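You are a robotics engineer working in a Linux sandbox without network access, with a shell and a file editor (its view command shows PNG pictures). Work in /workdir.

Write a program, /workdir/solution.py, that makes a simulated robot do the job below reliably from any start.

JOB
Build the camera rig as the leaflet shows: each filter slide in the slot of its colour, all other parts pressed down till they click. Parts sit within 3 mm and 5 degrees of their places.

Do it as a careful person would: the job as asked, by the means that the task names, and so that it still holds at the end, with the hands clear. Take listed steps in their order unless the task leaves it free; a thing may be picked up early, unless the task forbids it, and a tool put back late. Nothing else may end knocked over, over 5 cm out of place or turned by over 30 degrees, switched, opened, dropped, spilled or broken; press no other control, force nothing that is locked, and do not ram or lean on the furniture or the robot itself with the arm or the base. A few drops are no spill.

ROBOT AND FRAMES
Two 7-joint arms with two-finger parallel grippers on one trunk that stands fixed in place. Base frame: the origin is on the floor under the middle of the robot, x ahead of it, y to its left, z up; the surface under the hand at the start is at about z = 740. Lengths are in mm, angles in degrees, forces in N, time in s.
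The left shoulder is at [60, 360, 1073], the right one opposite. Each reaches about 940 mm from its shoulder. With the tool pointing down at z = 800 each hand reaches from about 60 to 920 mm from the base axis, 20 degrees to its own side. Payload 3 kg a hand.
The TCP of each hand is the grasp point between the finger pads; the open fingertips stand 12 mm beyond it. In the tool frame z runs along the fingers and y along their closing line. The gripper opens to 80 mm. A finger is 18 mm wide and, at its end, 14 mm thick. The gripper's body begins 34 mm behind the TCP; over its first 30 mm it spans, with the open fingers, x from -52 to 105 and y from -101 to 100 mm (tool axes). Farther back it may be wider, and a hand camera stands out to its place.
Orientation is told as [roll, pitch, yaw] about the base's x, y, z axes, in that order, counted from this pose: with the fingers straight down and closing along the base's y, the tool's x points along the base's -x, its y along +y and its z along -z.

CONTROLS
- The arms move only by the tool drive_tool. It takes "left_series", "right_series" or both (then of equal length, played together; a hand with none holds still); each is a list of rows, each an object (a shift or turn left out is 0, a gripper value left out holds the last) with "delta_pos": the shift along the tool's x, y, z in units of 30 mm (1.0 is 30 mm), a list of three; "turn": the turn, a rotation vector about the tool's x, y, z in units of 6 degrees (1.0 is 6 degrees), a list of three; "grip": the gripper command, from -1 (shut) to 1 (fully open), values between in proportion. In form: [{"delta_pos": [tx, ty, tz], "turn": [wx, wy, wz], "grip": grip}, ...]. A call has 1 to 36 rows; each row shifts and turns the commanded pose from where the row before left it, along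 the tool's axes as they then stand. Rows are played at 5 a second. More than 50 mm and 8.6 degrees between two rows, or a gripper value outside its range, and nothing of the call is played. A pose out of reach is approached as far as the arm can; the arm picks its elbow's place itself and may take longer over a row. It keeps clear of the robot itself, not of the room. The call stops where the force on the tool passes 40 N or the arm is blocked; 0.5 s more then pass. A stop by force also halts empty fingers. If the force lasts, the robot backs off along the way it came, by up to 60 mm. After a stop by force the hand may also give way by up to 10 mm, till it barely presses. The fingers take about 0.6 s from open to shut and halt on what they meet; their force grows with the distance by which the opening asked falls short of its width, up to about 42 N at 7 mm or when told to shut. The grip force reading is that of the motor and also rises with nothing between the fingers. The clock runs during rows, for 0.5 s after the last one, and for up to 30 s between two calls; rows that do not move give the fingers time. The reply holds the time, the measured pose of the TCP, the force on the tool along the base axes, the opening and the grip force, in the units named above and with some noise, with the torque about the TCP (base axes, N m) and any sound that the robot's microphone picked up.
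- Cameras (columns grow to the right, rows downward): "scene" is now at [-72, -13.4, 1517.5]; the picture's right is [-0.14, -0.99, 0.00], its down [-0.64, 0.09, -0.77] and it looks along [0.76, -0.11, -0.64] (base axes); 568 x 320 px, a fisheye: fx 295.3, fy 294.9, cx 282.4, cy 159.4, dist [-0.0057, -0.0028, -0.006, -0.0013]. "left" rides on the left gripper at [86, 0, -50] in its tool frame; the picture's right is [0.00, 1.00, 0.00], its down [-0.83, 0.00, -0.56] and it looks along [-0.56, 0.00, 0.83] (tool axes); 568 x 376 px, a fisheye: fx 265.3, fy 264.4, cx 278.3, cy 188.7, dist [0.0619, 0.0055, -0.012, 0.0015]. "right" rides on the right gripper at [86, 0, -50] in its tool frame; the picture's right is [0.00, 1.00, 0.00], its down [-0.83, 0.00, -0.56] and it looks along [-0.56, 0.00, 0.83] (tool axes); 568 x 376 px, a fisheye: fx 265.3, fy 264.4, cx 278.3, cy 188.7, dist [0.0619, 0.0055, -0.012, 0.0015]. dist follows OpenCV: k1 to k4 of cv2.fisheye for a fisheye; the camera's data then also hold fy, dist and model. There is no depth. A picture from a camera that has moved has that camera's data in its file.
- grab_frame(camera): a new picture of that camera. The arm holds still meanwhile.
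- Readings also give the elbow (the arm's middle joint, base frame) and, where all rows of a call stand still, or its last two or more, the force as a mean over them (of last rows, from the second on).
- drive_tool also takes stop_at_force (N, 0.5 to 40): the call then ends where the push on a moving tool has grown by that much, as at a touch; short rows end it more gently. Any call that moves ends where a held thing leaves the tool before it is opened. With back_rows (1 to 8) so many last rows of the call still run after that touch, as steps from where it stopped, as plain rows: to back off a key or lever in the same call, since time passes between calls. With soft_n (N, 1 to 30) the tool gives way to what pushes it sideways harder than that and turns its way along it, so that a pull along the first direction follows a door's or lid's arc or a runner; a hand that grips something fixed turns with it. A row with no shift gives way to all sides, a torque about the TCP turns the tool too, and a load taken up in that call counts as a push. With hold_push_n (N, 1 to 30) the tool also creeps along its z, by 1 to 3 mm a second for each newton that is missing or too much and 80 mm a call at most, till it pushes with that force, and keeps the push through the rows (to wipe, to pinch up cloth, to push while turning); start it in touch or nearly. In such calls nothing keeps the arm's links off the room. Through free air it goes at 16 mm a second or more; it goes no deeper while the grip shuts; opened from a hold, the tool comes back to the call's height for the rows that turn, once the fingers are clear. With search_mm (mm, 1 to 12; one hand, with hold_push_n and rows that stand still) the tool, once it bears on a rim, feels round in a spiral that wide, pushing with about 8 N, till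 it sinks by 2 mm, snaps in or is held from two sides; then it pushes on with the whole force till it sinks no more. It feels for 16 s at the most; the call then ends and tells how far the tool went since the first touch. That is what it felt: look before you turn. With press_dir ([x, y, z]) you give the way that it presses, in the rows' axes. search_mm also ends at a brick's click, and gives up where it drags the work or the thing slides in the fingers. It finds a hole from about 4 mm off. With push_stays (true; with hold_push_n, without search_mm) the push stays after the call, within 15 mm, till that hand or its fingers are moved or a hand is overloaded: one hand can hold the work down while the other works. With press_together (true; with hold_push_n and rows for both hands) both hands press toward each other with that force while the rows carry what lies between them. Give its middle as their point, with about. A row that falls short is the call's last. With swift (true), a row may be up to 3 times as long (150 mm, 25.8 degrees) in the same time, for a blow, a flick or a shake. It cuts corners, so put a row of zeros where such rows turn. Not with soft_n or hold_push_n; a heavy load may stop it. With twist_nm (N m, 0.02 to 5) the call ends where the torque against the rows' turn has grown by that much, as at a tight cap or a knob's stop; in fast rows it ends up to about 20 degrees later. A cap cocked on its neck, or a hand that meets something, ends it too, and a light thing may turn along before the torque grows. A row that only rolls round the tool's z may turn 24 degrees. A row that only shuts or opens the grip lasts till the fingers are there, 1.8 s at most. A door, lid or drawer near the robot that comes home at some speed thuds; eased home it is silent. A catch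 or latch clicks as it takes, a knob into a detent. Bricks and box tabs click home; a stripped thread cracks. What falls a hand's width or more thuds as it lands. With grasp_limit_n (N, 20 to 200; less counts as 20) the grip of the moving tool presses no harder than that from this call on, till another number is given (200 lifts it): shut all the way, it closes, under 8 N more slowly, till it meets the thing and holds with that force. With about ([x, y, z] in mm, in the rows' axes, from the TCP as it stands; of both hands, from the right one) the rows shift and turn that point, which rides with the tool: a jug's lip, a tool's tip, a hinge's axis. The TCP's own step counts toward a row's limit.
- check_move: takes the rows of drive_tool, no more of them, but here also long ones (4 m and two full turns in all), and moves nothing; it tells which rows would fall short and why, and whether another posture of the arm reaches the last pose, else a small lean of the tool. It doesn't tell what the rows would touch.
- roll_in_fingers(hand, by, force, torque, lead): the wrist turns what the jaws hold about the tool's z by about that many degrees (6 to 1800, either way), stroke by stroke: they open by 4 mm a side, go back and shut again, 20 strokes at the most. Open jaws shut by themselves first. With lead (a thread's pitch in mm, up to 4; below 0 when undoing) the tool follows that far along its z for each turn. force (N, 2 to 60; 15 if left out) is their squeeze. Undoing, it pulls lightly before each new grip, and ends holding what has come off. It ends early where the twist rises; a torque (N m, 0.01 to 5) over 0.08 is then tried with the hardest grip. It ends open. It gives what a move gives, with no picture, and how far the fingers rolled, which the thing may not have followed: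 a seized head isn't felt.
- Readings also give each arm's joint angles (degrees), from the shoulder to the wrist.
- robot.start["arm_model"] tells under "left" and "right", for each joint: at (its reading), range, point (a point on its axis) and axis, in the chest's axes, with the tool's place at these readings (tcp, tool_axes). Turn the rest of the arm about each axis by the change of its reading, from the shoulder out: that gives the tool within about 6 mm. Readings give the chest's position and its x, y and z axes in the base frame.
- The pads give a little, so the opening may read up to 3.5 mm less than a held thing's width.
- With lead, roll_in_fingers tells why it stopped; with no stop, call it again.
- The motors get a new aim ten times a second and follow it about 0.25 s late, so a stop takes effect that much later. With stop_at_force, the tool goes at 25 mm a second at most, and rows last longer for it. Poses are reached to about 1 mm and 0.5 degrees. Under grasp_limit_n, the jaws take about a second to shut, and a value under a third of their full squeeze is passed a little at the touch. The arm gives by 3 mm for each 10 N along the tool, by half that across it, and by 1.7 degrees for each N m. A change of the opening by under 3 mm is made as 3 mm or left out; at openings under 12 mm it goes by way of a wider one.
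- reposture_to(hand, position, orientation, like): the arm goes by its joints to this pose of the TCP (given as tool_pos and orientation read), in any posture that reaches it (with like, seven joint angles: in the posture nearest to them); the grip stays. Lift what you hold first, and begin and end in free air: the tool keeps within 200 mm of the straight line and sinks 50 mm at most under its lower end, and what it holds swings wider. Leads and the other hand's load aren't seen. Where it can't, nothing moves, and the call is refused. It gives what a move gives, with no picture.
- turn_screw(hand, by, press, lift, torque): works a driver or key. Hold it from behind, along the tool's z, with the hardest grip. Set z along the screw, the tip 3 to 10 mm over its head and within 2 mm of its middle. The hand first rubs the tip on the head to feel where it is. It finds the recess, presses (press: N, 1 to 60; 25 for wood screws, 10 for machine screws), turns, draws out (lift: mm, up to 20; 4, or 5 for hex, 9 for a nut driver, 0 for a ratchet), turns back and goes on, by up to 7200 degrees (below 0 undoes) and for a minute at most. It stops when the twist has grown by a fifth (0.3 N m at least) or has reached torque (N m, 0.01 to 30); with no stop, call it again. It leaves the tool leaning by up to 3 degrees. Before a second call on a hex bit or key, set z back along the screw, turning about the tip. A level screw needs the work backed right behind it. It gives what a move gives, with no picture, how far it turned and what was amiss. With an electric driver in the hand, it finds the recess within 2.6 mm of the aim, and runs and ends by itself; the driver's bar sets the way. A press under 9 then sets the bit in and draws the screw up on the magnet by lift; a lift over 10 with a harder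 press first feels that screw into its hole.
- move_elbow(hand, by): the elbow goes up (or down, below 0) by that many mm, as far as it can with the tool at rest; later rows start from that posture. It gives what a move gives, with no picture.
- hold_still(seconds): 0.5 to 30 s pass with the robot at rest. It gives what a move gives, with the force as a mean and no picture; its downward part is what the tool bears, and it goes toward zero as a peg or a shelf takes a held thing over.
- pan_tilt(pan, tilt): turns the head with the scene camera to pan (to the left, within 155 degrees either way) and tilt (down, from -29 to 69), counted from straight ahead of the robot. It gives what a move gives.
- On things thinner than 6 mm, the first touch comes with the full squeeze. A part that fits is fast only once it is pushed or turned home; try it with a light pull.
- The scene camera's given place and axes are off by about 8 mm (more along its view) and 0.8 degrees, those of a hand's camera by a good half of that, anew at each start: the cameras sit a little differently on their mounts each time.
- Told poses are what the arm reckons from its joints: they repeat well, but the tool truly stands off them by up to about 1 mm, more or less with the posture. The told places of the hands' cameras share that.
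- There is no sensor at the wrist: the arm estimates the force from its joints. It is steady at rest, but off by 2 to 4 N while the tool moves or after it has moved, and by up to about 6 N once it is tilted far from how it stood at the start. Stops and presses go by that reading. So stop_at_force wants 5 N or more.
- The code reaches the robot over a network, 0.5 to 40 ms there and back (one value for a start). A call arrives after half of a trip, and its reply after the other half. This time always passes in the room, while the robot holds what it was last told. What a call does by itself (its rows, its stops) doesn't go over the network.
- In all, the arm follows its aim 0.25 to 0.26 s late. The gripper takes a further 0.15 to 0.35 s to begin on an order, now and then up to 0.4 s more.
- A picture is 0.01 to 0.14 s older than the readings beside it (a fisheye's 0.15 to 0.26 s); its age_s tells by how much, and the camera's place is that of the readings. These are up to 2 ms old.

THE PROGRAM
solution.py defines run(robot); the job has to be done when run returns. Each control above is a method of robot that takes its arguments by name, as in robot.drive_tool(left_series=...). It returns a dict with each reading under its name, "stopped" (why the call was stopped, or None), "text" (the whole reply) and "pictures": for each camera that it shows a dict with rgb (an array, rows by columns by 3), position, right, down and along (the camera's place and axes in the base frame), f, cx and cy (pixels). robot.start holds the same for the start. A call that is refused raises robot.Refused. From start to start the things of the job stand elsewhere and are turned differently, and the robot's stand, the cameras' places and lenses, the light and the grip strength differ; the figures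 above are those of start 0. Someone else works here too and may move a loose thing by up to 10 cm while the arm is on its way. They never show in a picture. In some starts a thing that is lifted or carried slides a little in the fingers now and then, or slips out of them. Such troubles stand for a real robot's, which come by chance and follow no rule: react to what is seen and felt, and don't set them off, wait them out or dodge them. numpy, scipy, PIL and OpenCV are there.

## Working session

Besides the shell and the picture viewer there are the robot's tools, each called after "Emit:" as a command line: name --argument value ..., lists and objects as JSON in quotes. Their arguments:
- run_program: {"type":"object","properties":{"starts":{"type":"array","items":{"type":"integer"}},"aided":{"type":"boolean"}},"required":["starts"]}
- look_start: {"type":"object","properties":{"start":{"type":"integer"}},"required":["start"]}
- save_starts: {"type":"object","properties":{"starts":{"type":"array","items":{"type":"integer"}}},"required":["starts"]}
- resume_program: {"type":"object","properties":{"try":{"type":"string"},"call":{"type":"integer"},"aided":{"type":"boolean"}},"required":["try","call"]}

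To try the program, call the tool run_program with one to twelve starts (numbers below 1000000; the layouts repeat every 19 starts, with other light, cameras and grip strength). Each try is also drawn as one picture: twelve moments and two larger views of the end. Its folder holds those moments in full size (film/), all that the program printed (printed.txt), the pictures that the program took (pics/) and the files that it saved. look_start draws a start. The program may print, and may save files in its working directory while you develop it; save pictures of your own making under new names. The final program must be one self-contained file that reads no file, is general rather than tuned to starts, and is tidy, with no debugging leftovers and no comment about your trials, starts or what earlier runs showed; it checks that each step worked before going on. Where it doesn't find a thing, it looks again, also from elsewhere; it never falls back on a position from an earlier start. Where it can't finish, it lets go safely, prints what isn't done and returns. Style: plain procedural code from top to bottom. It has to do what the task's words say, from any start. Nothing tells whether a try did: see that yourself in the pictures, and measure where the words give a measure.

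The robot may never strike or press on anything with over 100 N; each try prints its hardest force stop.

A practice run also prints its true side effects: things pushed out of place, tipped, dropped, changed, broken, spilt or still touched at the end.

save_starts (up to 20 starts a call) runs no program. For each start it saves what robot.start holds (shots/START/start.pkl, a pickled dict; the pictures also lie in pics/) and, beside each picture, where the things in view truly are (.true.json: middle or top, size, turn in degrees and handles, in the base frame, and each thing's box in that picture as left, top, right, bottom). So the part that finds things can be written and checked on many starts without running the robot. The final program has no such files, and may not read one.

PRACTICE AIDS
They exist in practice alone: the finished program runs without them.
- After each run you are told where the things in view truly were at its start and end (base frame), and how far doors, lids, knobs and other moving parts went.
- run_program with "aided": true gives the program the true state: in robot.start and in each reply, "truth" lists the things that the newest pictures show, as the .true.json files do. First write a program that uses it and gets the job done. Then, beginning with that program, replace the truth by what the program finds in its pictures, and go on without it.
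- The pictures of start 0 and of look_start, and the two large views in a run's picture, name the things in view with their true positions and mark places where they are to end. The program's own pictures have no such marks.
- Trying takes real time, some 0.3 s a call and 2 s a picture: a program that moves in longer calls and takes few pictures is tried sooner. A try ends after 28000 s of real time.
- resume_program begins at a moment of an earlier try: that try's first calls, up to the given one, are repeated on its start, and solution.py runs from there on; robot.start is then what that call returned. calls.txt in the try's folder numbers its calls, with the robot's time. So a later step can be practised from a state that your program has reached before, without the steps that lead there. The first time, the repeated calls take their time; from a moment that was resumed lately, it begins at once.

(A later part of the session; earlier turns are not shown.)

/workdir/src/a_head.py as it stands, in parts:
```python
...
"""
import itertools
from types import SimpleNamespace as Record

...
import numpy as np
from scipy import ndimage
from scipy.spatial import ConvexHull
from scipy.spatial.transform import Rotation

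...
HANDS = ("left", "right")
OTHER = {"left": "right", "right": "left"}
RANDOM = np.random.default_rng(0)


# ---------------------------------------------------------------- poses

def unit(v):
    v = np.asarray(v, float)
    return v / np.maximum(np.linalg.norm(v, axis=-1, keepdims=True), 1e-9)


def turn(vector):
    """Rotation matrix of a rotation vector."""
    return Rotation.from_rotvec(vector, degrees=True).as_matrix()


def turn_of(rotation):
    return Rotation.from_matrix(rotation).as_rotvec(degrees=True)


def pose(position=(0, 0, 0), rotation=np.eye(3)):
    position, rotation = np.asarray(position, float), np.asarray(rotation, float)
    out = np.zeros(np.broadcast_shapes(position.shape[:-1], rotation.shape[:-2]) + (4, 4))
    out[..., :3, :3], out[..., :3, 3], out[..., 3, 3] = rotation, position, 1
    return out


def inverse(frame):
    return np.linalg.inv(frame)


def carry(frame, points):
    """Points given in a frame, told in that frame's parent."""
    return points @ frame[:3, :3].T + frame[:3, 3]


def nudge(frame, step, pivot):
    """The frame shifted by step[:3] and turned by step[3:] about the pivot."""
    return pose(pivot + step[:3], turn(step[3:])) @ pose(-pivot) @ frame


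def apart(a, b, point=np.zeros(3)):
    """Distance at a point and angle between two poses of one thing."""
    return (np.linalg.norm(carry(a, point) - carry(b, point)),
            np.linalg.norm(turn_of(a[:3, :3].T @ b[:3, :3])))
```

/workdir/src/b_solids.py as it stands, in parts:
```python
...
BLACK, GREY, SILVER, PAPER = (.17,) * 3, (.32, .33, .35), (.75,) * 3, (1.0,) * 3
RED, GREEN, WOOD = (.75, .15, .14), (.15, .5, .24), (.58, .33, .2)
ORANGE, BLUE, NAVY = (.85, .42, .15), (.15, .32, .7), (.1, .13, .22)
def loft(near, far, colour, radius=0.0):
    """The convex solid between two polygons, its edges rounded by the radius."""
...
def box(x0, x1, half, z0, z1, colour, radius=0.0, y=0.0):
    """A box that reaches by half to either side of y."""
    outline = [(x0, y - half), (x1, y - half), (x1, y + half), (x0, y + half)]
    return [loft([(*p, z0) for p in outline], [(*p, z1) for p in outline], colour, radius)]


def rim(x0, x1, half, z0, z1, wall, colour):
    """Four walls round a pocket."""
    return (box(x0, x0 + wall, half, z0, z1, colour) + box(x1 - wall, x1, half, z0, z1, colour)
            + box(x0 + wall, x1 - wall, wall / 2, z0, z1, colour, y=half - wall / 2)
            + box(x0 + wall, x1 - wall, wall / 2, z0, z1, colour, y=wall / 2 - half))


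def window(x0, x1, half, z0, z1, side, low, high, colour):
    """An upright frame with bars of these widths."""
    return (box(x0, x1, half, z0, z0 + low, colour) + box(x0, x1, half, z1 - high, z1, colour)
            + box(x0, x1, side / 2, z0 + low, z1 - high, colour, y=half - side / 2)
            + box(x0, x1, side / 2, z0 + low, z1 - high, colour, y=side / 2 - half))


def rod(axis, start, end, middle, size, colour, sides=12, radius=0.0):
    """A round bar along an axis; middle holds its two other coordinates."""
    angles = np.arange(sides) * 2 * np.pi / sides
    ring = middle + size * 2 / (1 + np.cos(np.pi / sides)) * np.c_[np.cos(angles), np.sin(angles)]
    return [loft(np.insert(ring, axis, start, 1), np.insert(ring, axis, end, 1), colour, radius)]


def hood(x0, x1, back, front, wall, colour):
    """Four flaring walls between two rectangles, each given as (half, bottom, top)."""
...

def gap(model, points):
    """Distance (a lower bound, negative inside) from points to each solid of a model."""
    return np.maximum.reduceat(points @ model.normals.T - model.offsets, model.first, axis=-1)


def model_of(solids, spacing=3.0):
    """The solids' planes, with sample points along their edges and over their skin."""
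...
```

View /workdir/dev/a.png

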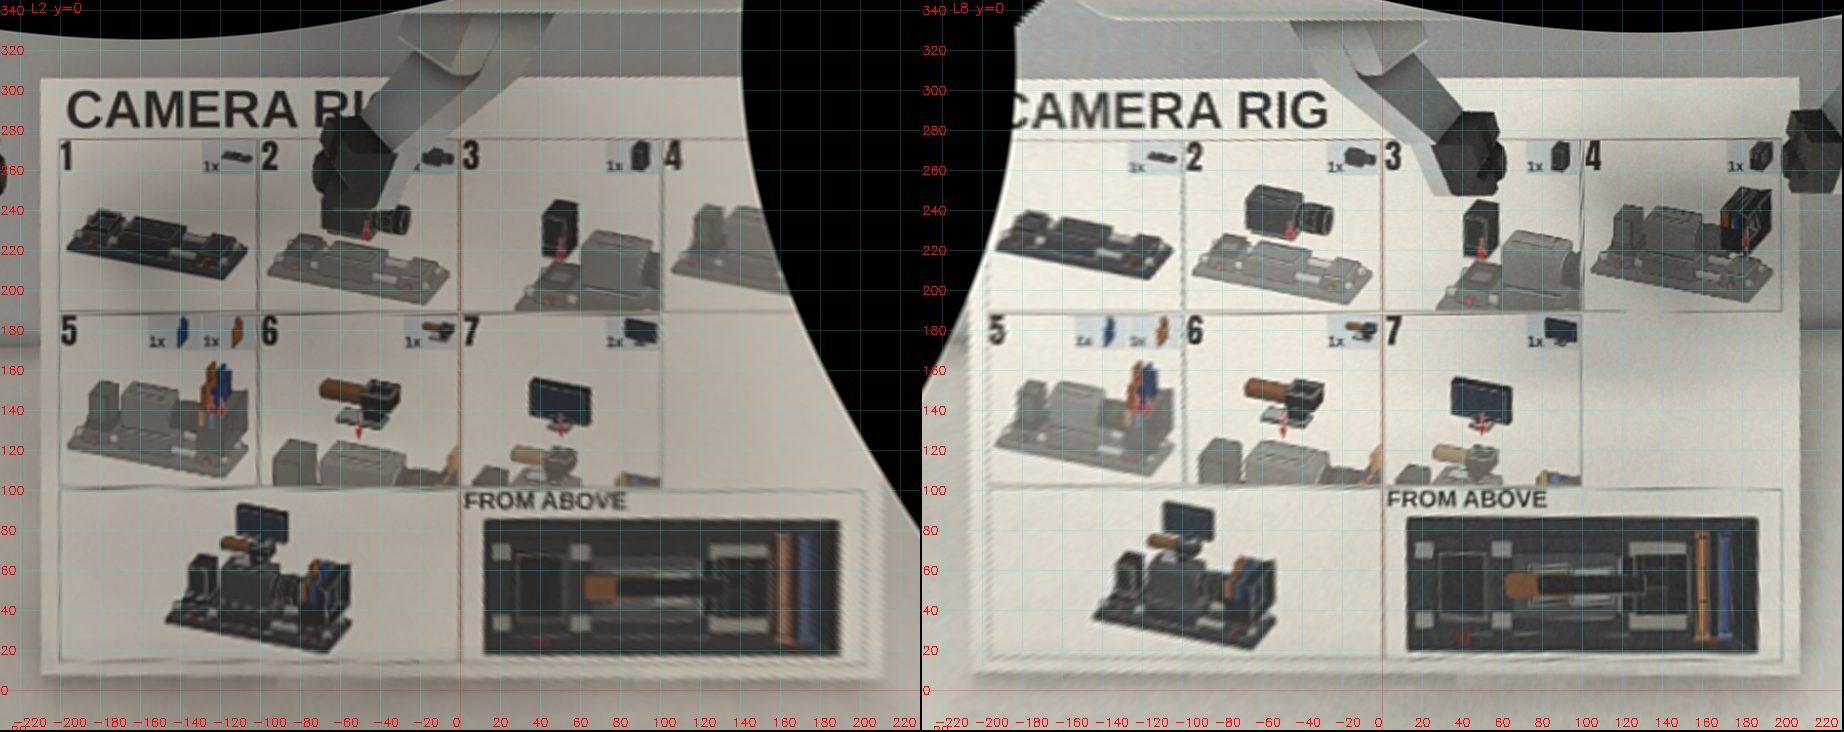

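```bash
cd /workdir && python3 - <<'EOF'
s=open('src/a_head.py').read()
s=s.replace('''import itertools
from types''','''import functools
import itertools
from types''').replace('''from scipy import ndimage
from scipy.spatial import ConvexHull
''','''from numpy.lib.stride_tricks import sliding_window_view
from scipy.spatial import ConvexHull, cKDTree
''').replace('''RANDOM = np.random.default_rng(0)
''','''RANDOM = np.random.default_rng(0)
WORLD = Record()


class Setback(Exception):
    """A step did not work; the hands are clear and the step may be tried again."""
''')
s=s.replace('''def nudge(''','''def raised(frame, height):
    return pose(Z * height) @ frame


def backed(tool, distance):
    """A tool's pose drawn back along its fingers."""
    return tool @ pose(-Z * distance)


def nudge(''')
open('src/a_head.py','w').write(s)
s=open('src/b_solids.py').read()
s=s.replace('''def gap(model''','''def placed(solids, frame):
    """The solids moved to a pose."""
    return [loft(*np.split(carry(frame, s.corners), 2), s.colour, s.radius) for s in solids]


def gap(model''')
open('src/b_solids.py','w').write(s)
EOF
cat > src/c_things.py <<'EOF'


# ---------------------------------------------------------------- the things
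# A part's frame has its origin under the middle of its foot and, once built in, the stand's axes.

def stand_solids():
    solids = (box(-150, 150, 58, 0, 14, GREY, 3) + box(-60, 40, 42, 14, 42, GREY, 2)
              + box(89, 133, 42, 15, 35, GREY, 1.5) + box(-127, -77, 42, 15, 35, GREY, 1.5)
              + rim(-54, 34, 26, 42, 48, 3.4, SILVER) + rim(90.5, 133.5, 34, 35, 41, 3.4, SILVER)
              + rim(-124, -80, 30, 35, 49, 3.4, BLACK))
    for y in (-30, 30):
        solids += rod(0, -144, 147, (y, 25), 7.3, SILVER)
    for x in (-102, 112):
        solids += rod(1, -51, -42, (x, 25), 6.8, RED)
    return solids


def camera_solids():
    return (box(-40, 40, 22, 0, 7, SILVER) + box(-50, 40, 28, 7, 71, GREY, 4)
            + rim(-37, 27, 17.6, 71, 76.5, 3.4, SILVER) + rod(0, 40, 44, (0, 39), 25, SILVER, 20)
            + rod(0, 44, 54, (0, 39), 24.5, BLACK, 20) + rod(0, 54, 100, (0, 39), 26, BLACK, 20, 2)
            + box(-13, 30, 28.1, 28.6, 48.4, BLACK) + rod(1, -28.1, 28.1, (-30, 41), 6.3, RED))


def battery_solids():
    return (box(-18, 18, 26, 0, 2.5, BLACK) + box(-17.8, 17.8, 25.8, 2.5, 69.6, BLACK, 1)
            + box(-15.5, 15.5, 25.9, 56, 66, GREEN))


def matte_solids():
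    solids = (box(-17.5, 17.5, 30, 0, 7, SILVER) + box(-18.5, 18.5, 46, 7, 12, BLACK)
              + hood(18.5, 36.4, (45.2, 12, 89), (58.2, 9, 89), 3, BLACK))
    for x0, x1 in ((-18.5, -14.5), (-4.7, 4.7), (14.5, 18.5)):
        solids += window(x0, x1, 46, 12, 89, 14, 5.5, 11, BLACK)
    for y in (-44, 44):
        solids += (box(-18.5, 18.5, 2, 12, 89, BLACK, y=y) + box(-16.2, -3, 2.2, 57, 89.2, ORANGE, y=y)
                   + box(3, 16.2, 2.2, 57, 89.2, BLUE, y=y))
    return solids


def slide_solids(colour):
    return window(-3, 3, 40, 0, 71.3, 7, 7, 7, colour) + box(-3, 3, 13.7, 71.3, 98, colour)


def handle_solids():
    return (box(-28, 28, 14, 0, 6, SILVER) + box(5, 25.5, 10, 6, 26, BLACK, 1)
            + box(4.2, 41.8, 16.8, 26, 44, BLACK, 1) + rim(4.2, 41.8, 16.8, 44, 49, 3, SILVER)
            + box(-52, 4.2, 11, 26, 43.4, WOOD, 5))


def monitor_solids():
    return (box(-15, 15, 13, 0, 6, SILVER) + box(-8, 8, 5.6, 6, 13, BLACK)
            + box(-46, 46, 8, 13, 71, BLACK, 3.5) + box(-42, 42, 0.1, 17, 67, NAVY, y=-8))


def holder_solids():
    return (box(-42, 42, 50, 0, 4.5, GREY) + rim(-31.3, -16.7, 44.5, 4.5, 21, 3.4, GREY)
            + rim(16.7, 31.3, 44.5, 4.5, 21, 3.4, GREY))


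def leaflet_solids():
    """The easel, with the darkest of the printed pictures."""
    easel = [loft(*[[(x, -97, 0), (x, 97, 0), (x, 55, 266)] for x in (-210, 210)], PAPER)]
    prints = []
    for x0, x1, z0, z1 in ((12, 189, 18, 87), (-138, -56, 25, 64), (-112, -86, 72, 92),
                           (-193, -110, 213, 233), (168, 196, 218, 249), (34, 66, 135, 154)):
        prints += box(x0, x1, 0.2, z0, z1, BLACK)
    return easel + placed(prints, pose([0, -99, 0], turn(-30 * X)))


def pinches(points, axis, width, toward, fan, firm=False):
    """Places to pinch along an axis, coming from within fan of toward; firm ones serve to press home."""
    return [Record(point=point, axis=unit(axis), width=width, toward=unit(toward), fan=fan, firm=firm)
            for point in points]


def camera_pinches():
    return (pinches([(-15, 0, 58), (0, 0, 58), (15, 0, 58)], Y, 56, -Z, 45, True)
            + pinches([(-35, 0, 39)], Y, 56, X, 75) + pinches([(0, 0, 20)], Y, 56, Z, 45)
            + pinches([(66, 0, 39), (86, 0, 39)], Z, 52, -Y, 180)
            + pinches([(66, 0, 39), (86, 0, 39)], Y, 52, -Z, 180))


def battery_pinches():
    return (pinches([(x, 0, 56) for x in (-5, 0, 5)], Y, 52, -Z, 60, True)
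            + pinches([(0, 0, 56)], X, 36, -Z, 60, True)
            + pinches([(0, 0, 14), (0, 0, 35)], Y, 52, Z, 135)
            + pinches([(0, y, z) for y in (-12, 12) for z in (14, 56)], X, 36, Z, 180))


def matte_pinches():
    found = (pinches([(9, y, 88) for y in (-14, 0, 14)], X, 55, -Z, 30, True)
             + pinches([(33, y, z) for y in (-25, 0, 25) for z in (10.8, 87.5)], Z, 3, -X, 45)
             + pinches([(-10, 0, 83.5)], Z, 11, X, 45) + pinches([(-10, 0, 8.7)], Z, 17.5, X, 45))
    for side in (-1, 1):
        found += pinches([(-10, 39 * side, 48)], Y, 14, X, 45)
    return found


def slide_pinches():
    return (pinches([(0, 0, 92)], Y, 27.4, -Z, 60, True) + pinches([(0, 0, 88)], Y, 27.4, Z, 120)
            + pinches([(0, -27, 35.6), (0, 27, 35.6)], Z, 71.3, X, 180))


def handle_pinches():
    return (pinches([(-9, 0, 37)], Y, 22, -Z, 45, True) + pinches([(20, 0, 38)], Y, 33.6, -Z, 45, True)
            + pinches([(-25, 0, 35), (-41, 0, 35)], Y, 22, Z, 180) + pinches([(26, 0, 36)], Y, 33.6, Z, 135)
            + pinches([(-41, y, 34.7) for y in (-2, 2)], Z, 17.4, Y, 180)
            + pinches([(16, y, 24.5) for y in (-8, 8)], Z, 49, Y, 180))


def monitor_pinches():
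    return (pinches([(x, 0, 58) for x in (-10, 0, 10)], Y, 16, -Z, 45, True)
            + pinches([(-33, 0, 42), (33, 0, 42)], Y, 16, Z, 180)
            + pinches([(x, y, 42) for x in (-34, 34) for y in (-5, 5)], Z, 58, Y, 180))


def rests_of(model, heart, twin):
    """The poses, over a table's origin, in which a model can lie."""
    hull, found = ConvexHull(model.corners), []
    for down in hull.equations[:, :3]:
        height = model.corners @ down
        tilt = Rotation.align_vectors([-Z], [down])[0].as_matrix()
        feet = (model.corners[height > height.max() - 0.3] - heart) @ tilt.T
        margin = -ConvexHull(feet[:, :2], qhull_options="QJ").equations[:, 2].max()
        found.append((margin, down, pose([*-(tilt @ model.middle)[:2], height.max()], tilt)))
    rests, downs = [], []
    for margin, down, rest in sorted(found, key=lambda entry: -entry[0]):
        if margin > 3.5 and all(down @ other < 0.97 for other in downs):
            rests.append(rest)
            downs += [down, down * [-1, -1, 1]] if twin else [down]
    return rests


def thing_of(name, solids, sites=(), seat=None, depth=0, twin=False, spacing=3.0):
    """A part has a seat on the stand, in a socket of this depth; a twin looks the same turned half round."""
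    model = model_of(solids, spacing)
    heart = np.average([s.corners.mean(0) for s in solids], axis=0,
                       weights=[ConvexHull(s.corners).volume for s in solids])
    return Record(name=name, model=model, heart=heart, sites=sites, seat=seat and pose(seat), depth=depth,
                  twin=twin, rests=rests_of(model, heart, twin) if seat else [pose()],
                  frame=None, grasps=None, slide=name.endswith("slide"))


def make_things():
    """The stand, the leaflet, the slides' holder, and the parts in the leaflet's order."""
    parts = [
        thing_of("camera", camera_solids(), camera_pinches(), (-10, 0, 42), 6),
        thing_of("battery", battery_solids(), battery_pinches(), (-102, 0, 35), 14, twin=True),
        thing_of("matte box", matte_solids(), matte_pinches(), (112, 0, 35), 6),
        thing_of("blue slide", slide_solids(BLUE), slide_pinches(), (121.5, 0, 47), 77, twin=True),
        thing_of("orange slide", slide_solids(ORANGE), slide_pinches(), (102.5, 0, 47), 77, twin=True),
        thing_of("handle", handle_solids(), handle_pinches(), (-15, 0, 113), 5.5),
        thing_of("monitor", monitor_solids(), monitor_pinches(), (8, 0, 157), 5)]
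    for part in parts:
        if part.slide:
            part.rests.append(pose([0, 0, 4.5]))
    return (thing_of("stand", stand_solids(), spacing=4.0), thing_of("leaflet", leaflet_solids(), spacing=8.0),
            thing_of("holder", holder_solids(), twin=True), parts)


@functools.lru_cache(maxsize=None)
def gripper_of(opening):
    """The gripper in the tool's frame; what stands out is drawn on backward, the way it retreats."""
    def outline(x, y0, y1, z):
        return [(-x, y0, z), (x, y0, z), (x, y1, z), (-x, y1, z)]

    solids, inner = [], opening / 2
    for side in (-1, 1):
        solids += box(-9, 9, 7, -7, 12, BLACK, y=side * (inner + 7))
        solids.append(loft(outline(9.5, side * inner, side * (inner + 17), -7),
                           outline(12, side * inner, side * (inner + 34), -34), SILVER))
    solids.append(loft(outline(24, -103, 103, -34), outline(34, -106, 106, -70), PAPER))
    solids += (box(-35, 35, 107, -170, -70, PAPER) + box(-58, -25, 20, -200, -43, BLACK)
               + box(70, 118, 16, -200, -46, BLACK) + box(25, 70, 10, -200, -68, BLACK)
               + box(-50, 50, 50, -230, -112, PAPER))
    return model_of(solids, 5.0)
EOF
cat > src/e_arms.py <<'EOF'


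# ---------------------------------------------------------------- the arms

SHOULDERS = {"left": np.array([60, 360, 1073.0]), "right": np.array([60, -360, 1073.0])}
SIGNS = {"left": np.array([-1, 1, -1, 1, -1, 1, -1.0]), "right": np.ones(7)}
LOWEST = np.array([-164, -99, -164, 22, -164, -33, -209.0])
HIGHEST = np.array([164, 99, 164, 174, 164, 179, 119.0])
UPPER_ARM, FOREARM, WRIST = np.array([82.5, 0, 316]), np.array([-82.5, 0, 384]), np.array([-88, 0, 207.0])
DOWNWARD = np.diag([-1.0, 1, -1])

# Balls (x, y, z, radius) that cover the upper arm, the elbow, the forearm, the wrist and the hand.
BALLS = [np.array(balls, float) for balls in (
    [(0, 0, 130, 75), (20, 0, 230, 70)],
    [(0, -50, 0, 62), (0, 50, 0, 62), (-82, 0, 90, 65)],
    [(0, 0, -210, 62), (0, -45, -150, 58), (0, 45, -150, 58), (0, -70, -75, 48), (0, 70, -75, 48),
     (0, -75, 0, 55), (0, 0, 0, 58), (0, 75, 0, 55)],
    [(-88, 0, -30, 55), (-88, 0, 30, 52)],
    [(0, -65, -140, 42), (0, 65, -130, 42), (0, 0, -135, 50), (0, -72, -72, 48), (0, -24, -72, 44),
     (0, 24, -72, 44), (0, 72, -72, 48), (94, 0, -68, 30), (-40, 0, -65, 28), (55, 0, -88, 18),
     (0, -46, -12, 26), (0, 46, -12, 26), (0, -16, -10, 24), (0, 16, -10, 24)])]
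RADII = np.vstack(BALLS)[:, 3]
ARM_BALLS = len(RADII) - len(BALLS[-1])


def about(axis, angles):
    """Rotation matrices about a unit axis by an array of angles in radians."""
    cross = np.cross(np.eye(3), axis)
    angles = np.asarray(angles)[..., None, None]
    return np.eye(3) + np.sin(angles) * cross + (1 - np.cos(angles)) * (cross @ cross)


def links(hand, joints):
    """Poses of the upper arm, the elbow, the forearm, the wrist and the tool."""
    a = np.moveaxis(np.radians(joints * SIGNS[hand]), -1, 0)
    upper = pose(SHOULDERS[hand], about(Z, a[0]) @ about(Y, a[1]) @ about(Z, a[2]))
    elbow = upper @ pose(UPPER_ARM, about(Y, a[3]))
    forearm = elbow @ pose(FOREARM, about(Z, a[4]))
    wrist = forearm @ pose(rotation=about(Y, a[5]))
    return upper, elbow, forearm, wrist, wrist @ pose(WRIST, about(Z, a[6]))


def balls_of(hand, joints):
    return np.concatenate([carry(frame, balls[:, :3]) for frame, balls in zip(links(hand, joints), BALLS)], -2)


def postures(hand, tool):
    """Joint angles that put the tool at a pose: all branches, for a sweep of the last joint."""
    last = np.radians(np.arange(LOWEST[6] + 8, HIGHEST[6] - 7, 3.0)) * SIGNS[hand][6]
    wrist = tool[:3, :3] @ about(Z, -last)
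    reach = tool[:3, 3] - wrist @ WRIST - SHOULDERS[hand]
    cosine = (((reach ** 2).sum(1) - UPPER_ARM @ UPPER_ARM - FOREARM @ FOREARM)
              / (2 * np.linalg.norm(UPPER_ARM) * np.linalg.norm(FOREARM)))
    found = []
    with np.errstate(invalid="ignore"):
        bend = np.arccos(cosine) + np.arctan2(*UPPER_ARM[::2]) - np.arctan2(*FOREARM[::2])
        inner, outer = about(Y, -bend) @ UPPER_ARM + FOREARM, np.einsum("nij,ni->nj", wrist, reach)
        for side in (1, -1):
            nod = side * np.arccos(inner[:, 2] / np.hypot(*outer.T[::2])) - np.arctan2(*outer.T[::2])
            nod = (nod + 2) % (2 * np.pi) - 2
            turned = np.einsum("nij,nj->ni", about(Y, nod), outer)
            twist = np.angle((inner[:, 0] + 1j * inner[:, 1]) * (turned[:, 0] - 1j * turned[:, 1]))
            upper = wrist @ about(Y, -nod) @ about(Z, -twist) @ about(Y, -bend)
            for lean in (1, -1):
                found.append(np.c_[np.arctan2(lean * upper[:, 1, 2], lean * upper[:, 0, 2]),
                                   lean * np.arccos(upper[:, 2, 2]),
                                   np.arctan2(lean * upper[:, 2, 1], -lean * upper[:, 2, 0]), bend, twist, nod, last])
    joints = np.degrees(np.vstack(found)) * SIGNS[hand]
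    return joints[((joints > LOWEST + 7) & (joints < HIGHEST - 7)).all(1)]


def strain(hand, joints):
    """How awkward postures are: near a joint's end, or with the elbow low, far back or inward."""
    ends = np.maximum(1 - np.minimum(joints - LOWEST, HIGHEST - joints) / 35, 0)
    elbow = links(hand, joints)[1][..., :3, 3] - SHOULDERS[hand]
    inward = -elbow[..., 1] * np.sign(SHOULDERS[hand][1])
    return (3 * (ends ** 2).sum(-1) + ((330 - elbow[..., 2]) / 250) ** 2 + (joints[..., 0] / 120) ** 2
            + (np.maximum(inward - 130, 0) / 100) ** 2 + (np.minimum(elbow[..., 0], 0) / 100) ** 2)


def tool_of(hand):
    rotation = Rotation.from_euler("xyz", WORLD.state[hand + "_orientation"], degrees=True)
    return pose(WORLD.state[hand + "_tool_pos"], rotation.as_matrix() @ DOWNWARD)


def joints_of(hand):
    return np.array(WORLD.state[hand + "_joint angles"], float)


def width_of(hand):
    return WORLD.state[hand + "_grip_width"]


def others(*left_out):
    """Model and pose of each thing whose place is known."""
    return [(thing.model, thing.frame) for thing in WORLD.things
            if thing.frame is not None and all(thing is not one for one in left_out)]


def obstacles(*left_out):
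    """Points on the skin of those things."""
    return cKDTree(np.vstack([[-1000 * Z]] + [carry(frame, model.skin) for model, frame in others(*left_out)]))


def arm_room(centres, radii, things, other_arm=None):
    """Least distance of each set of balls from the things and from the other arm's balls."""
    room = things.query(centres, distance_upper_bound=200)[0]
    if other_arm is not None:
        room = np.minimum(room, (np.linalg.norm(centres[..., None, :] - other_arm, axis=-1) - RADII).min(-1))
    return (room - radii).min(-1)


def hand_room(tool, opening, things):
    """Least distance of the gripper from the things and the table."""
    gripper = gripper_of(round(opening))
    near = things.data[things.query_ball_point(carry(tool, -Z * 70), 190)]
    return min(gap(gripper, carry(inverse(tool), near)).min(initial=50),
               carry(tool, gripper.corners)[:, 2].min() - WORLD.table + 1.2)


def stance(hand, track, things, other_arm=None):
    """Cost and postures of the easiest way to follow a short track of tool poses, or None."""
    chain, cost = [], 0
    for tool in track:
        joints = postures(hand, tool)
        if not len(joints):
            return None
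        if chain:
            change = np.abs(chain[-1][:, None] - joints).max(2)
            joints, cost = joints[change.argmin(1)], cost + np.maximum(change.min(1) - 22, 0) / 6
        chain.append(joints)
    chain = np.stack(chain, 1)
    cost = cost + strain(hand, chain).max(1) + np.abs(chain[:, 0] - joints_of(hand)).max(1) / 250
    best = np.argsort(cost)[:12]
    centres = balls_of(hand, chain[best])[..., :ARM_BALLS, :]
    room = np.minimum(arm_room(centres, RADII[:ARM_BALLS], things, other_arm),
                      (centres[..., 2] - RADII[:ARM_BALLS]).min(-1) - WORLD.table).min(1)
    cost = np.where(room > 15, cost[best] + np.maximum(45 - room, 0) / 20, np.inf)
    return Record(cost=cost.min(), joints=chain[best[cost.argmin()]]) if cost.min() < 9 else None


def free_way(hand, goal):
    """Postures through which an arm and its load come to the goal posture clear of everything."""
    start, part = joints_of(hand), WORLD.held[hand]
    things, other_arm = obstacles(part), balls_of(OTHER[hand], joints_of(OTHER[hand]))
    load = np.zeros((0, 3))
    if part:
        skin = part.model.skin
        load = carry(inverse(part.grasp.tool), skin[np.unique(np.round(skin / 25), axis=0, return_index=True)[1]])
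    radii = np.r_[RADII, np.full(len(load), 12)]

    def room(joints):
        centres = np.concatenate([balls_of(hand, joints), carry(links(hand, joints)[-1], load)], -2)
        return np.c_[arm_room(centres, radii, things, other_arm),
                     (centres[..., 2] - radii).min(-1) - WORLD.table - 80]

    at_start, at_goal = np.minimum(room(np.array([start, goal])) - 4, 35)
    share = np.linspace(0, 1, 49)[:, None]
    needed = np.minimum(np.minimum(at_start + 80 * share, at_goal + 80 * (1 - share)), 35)
    for trial in range(400):
        detour = RANDOM.normal(size=7) * np.array([15, 15, 15, 20, 20, 20, 8]) * min(trial / 40, 2)
        knots = [0, 1] if trial == 0 else [0, 0.5, 1] if trial % 2 else [0, 0.17, 0.83, 1]
        way = np.array([start + (goal - start) * knot + detour * (0 < knot < 1) for knot in knots])
        way[1:-1] = np.clip(way[1:-1], LOWEST + 10, HIGHEST - 10)
        if (room(np.stack([np.interp(share[:, 0], knots, angles) for angles in way.T], 1)) >= needed).all():
            return [joints for a, b in zip(way, way[1:])
                    for joints in np.linspace(a, b, int(np.abs(b - a).max() / 80) + 2)[1:]]
    raise Setback(f"the {hand} arm finds no free way")


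def call(method, **arguments):
    """One call to the robot; keeps the readings and the poses of held parts up to date."""
    try:
        WORLD.state = getattr(WORLD.robot, method)(**arguments)
    except WORLD.robot.Refused as refusal:
        raise Setback(f"{method} was refused: {refusal}") from None
    for hand, part in WORLD.held.items():
        if part:
            part.frame = tool_of(hand) @ inverse(part.grasp.tool)
    return WORLD.state["stopped"]


def travel(hand, goal):
    """Goes through free air to a posture."""
    if np.abs(goal - joints_of(hand)).max() < 4:
        return
    for joints in free_way(hand, goal):
        tool = links(hand, joints)[-1]
        angles = Rotation.from_matrix(tool[:3, :3] @ DOWNWARD).as_euler("xyz", degrees=True)
        stopped = call("reposture_to", hand=hand, position=tool[:3, 3].tolist(), orientation=angles.tolist(),
                       like=joints.tolist())
        if stopped:
            raise Setback(f"the {hand} arm was stopped: {stopped}")


def drive(hand, target, pace=25, pause=0, **options):
    """Goes straight to a pose, by pace a row, and waits there for some rows; tells why it was stopped."""
    start = tool_of(hand)
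    shift, twist = target[:3, 3] - start[:3, 3], turn_of(start[:3, :3].T @ target[:3, :3])
    count = min(int(max(np.linalg.norm(shift) / pace, np.linalg.norm(twist) / 5)) + 1, 30)
    rows = [{"delta_pos": (shift @ start[:3, :3] @ turn(twist * i / count) / count / 30).tolist(),
             "turn": (twist / count / 6).tolist()} for i in range(count)]
    return call("drive_tool", **{hand + "_series": rows + [{}] * pause}, **options)


def set_grip(hand, opening):
    call("drive_tool", **{hand + "_series": [{"grip": float(opening / 40 - 1)}, {}, {}]})


def park(hand):
    """Takes an arm out of the way, high up on its own side."""
    tool = pose([430, SHOULDERS[hand][1] * 1.3, WORLD.table + 380], DOWNWARD)
    if apart(tool_of(hand), tool)[0] > 30:
        joints = postures(hand, tool)
        travel(hand, joints[(strain(hand, joints) + np.abs(joints - joints_of(hand)).max(1) / 250).argmin()])
EOF
python3 - <<'EOF'
s=open('/workdir/src/a_head.py').read()
s=s.replace('''    return points @ frame[:3, :3].T + frame[:3, 3]''','''    moved = points @ np.swapaxes(frame[..., :3, :3], -1, -2)
    return moved + (frame[:3, 3] if frame.ndim == 2 else frame[..., None, :3, 3])''')
open('/workdir/src/a_head.py','w').write(s)
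EOF
cat > dev/load.py <<'EOF'
import sys,pickle,time,glob,json,os; sys.path.insert(0,'/workdir/dev')
_src=''.join(open(f).read() for f in sorted(glob.glob('/workdir/src/*.py')))
open('/tmp/joined.py','w').write(_src)
exec(compile(_src,'/tmp/joined.py','exec'))
np.set_printoptions(precision=2,suppress=True,linewidth=200)
EOF
cat > dev/t1.py <<'EOF'
exec(open('/workdir/dev/load.py').read())
t=time.time(); stand,leaf,holder,parts=make_things(); print(time.time()-t)
for p in [stand,leaf,holder]+parts:
    print(p.name,p.heart,len(p.model.skin),len(p.model.core),len(p.model.normals),round(p.model.size))
    for r in p.rests: print('    ',r[2])
d=pickle.load(open('shots/0/start.pkl','rb')); WORLD.state=d
for h in HANDS:
    print(apart(links(h,joints_of(h))[-1],tool_of(h)))
    t=time.time(); q=postures(h,tool_of(h)); print(time.time()-t,len(q),abs(links(h,q)[-1]-tool_of(h)).max(),q[strain(h,q).argmin()],joints_of(h))
t=time.time(); g=gripper_of(40); print(time.time()-t,len(g.skin))
EOF
python3 dev/t1.py
```

```text
0.3038899898529053
stand [-3.09 -0.12 17.24] 2826 3552 152 163
     [0. 0. 1. 0.]
leaflet [ 0.03 18.28 88.65] 896 648 41 267
     [0. 0. 1. 0.]
holder [0.   0.   6.08] 892 936 54 66
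     [0. 0. 1. 0.]
camera [13.81 -0.   37.56] 1710 1652 122 86
     [ 1.  0.  0. 50.]
     [ 0.    1.    0.   28.03]
     [ 0.   -1.    0.   28.03]
     [ -1.   0.   0. 100.]
     [0. 0. 1. 0.]
     [-0.   0.  -1.  76.5]
battery [ 0.   0.  37.7] 498 432 18 47
     [-1.  0.  0. 18.]
     [0. 0. 1. 0.]
     [ 0.  1.  0. 26.]
     [-0.   0.  -1.  69.6]
matte box [ 3.79  0.   42.83] 1743 2872 144 78
     [ 1.   0.   0.  18.5]
     [-1.   0.   0.  36.4]
     [-0.   0.  -1.  89.2]
     [0. 0. 1. 0.]
     [ 0.22 -0.98  0.   48.92]
     [ 0.22  0.98  0.   48.92]
     [-0.43  0.    0.9   7.52]
blue slide [ 0.    0.   49.16] 316 504 30 63
     [1. 0. 0. 3.]
     [0.  0.  1.  4.5]
orange slide [ 0.    0.   49.16] 316 504 30 63
     [1. 0. 0. 3.]
     [0.  0.  1.  4.5]
handle [ 2.8   0.   28.09] 498 580 48 56
     [0. 0. 1. 0.]
     [-0.88  0.    0.47 24.73]
     [ 0.1   0.   -1.   48.34]
monitor [ 0.   -0.07 39.58] 564 488 24 59
     [-0.   -1.   -0.08 13.42]
     [ 0.    1.   -0.08 13.42]
     [0. 0. 1. 0.]
     [-1.  0.  0. 46.]
     [ 1.  0.  0. 46.]
     [-0.  0. -1. 71.]
(np.float64(1.2202557622654993), np.float64(0.09996754568569503))
0.002149820327758789 63 4.547473508864641e-13 [ -9.82   3.84  29.45 123.57  -2.36  53.11  21.  ] [ 13.4   3.4   6.1 123.6  -0.5  53.   19.7]
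(np.float64(0.6166849428384491), np.float64(0.13717374065619461))
0.00101470947265625 63 1.5916157281026244e-12 [-22.11   2.28  33.33 120.8   -1.49  57.31  12.  ] [  6.2   1.9   4.7 120.8  -0.1  57.2  11. ]
0.034477949142456055 2260
```

```bash
cd /workdir && cat > dev/t1.py <<'EOF'
exec(open('/workdir/dev/load.py').read())
stand,leaf,holder,parts=make_things()
p=parts[5]; model=p.model
hull=ConvexHull(model.corners)
for down in np.unique(hull.equations[:,:3].round(5),axis=0):
    height = model.corners @ down
    tilt = Rotation.align_vectors([-Z], [down])[0].as_matrix()
    feet = (model.corners[height > height.max() - 0.3] - p.heart) @ tilt.T
    print(down,-ConvexHull(feet[:, :2], qhull_options="QJ").equations[:, 2].max())
T,cal=pickle.load(open('dev/ba.pkl','rb')); print(T['handle'][2],T['monitor'][2])
EOF
python3 dev/t1.py
```

```text
[-1. -0. -0.] 2.092589658153803
[-0.73 -0.   -0.68] -0.2508194350071567
[-0.12 -0.99 -0.  ] -36.20509324219401
[-0.12  0.99  0.  ] -36.205093242041684
[-0.1  -0.99  0.01] -6.759905023592474
[-0.1   0.99  0.01] -6.759905024158311
[-0.1  0.   1. ] 6.448022742850132
[-0.09 -1.    0.  ] 3.1511581783922105
[-0.09  1.    0.  ] 3.15115817854763
[-0. -1. -0.] -1.3967127679619924
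[-0.   -0.99 -0.11] -1.0992451594255102
[ 0.  0. -1.] 13.999999999733344
[0. 0. 1.] -1.3967127689079113
[-0.    0.99 -0.11] -1.09924516040933
[-0.  1. -0.] -1.396712768648063
[ 0.88 -0.   -0.47] 13.00122343608724
[1. 0. 0.] 2.0925896585350916
[  0.09   1.     0.   756.69] [ -0.     1.    -0.07 753.18]
```

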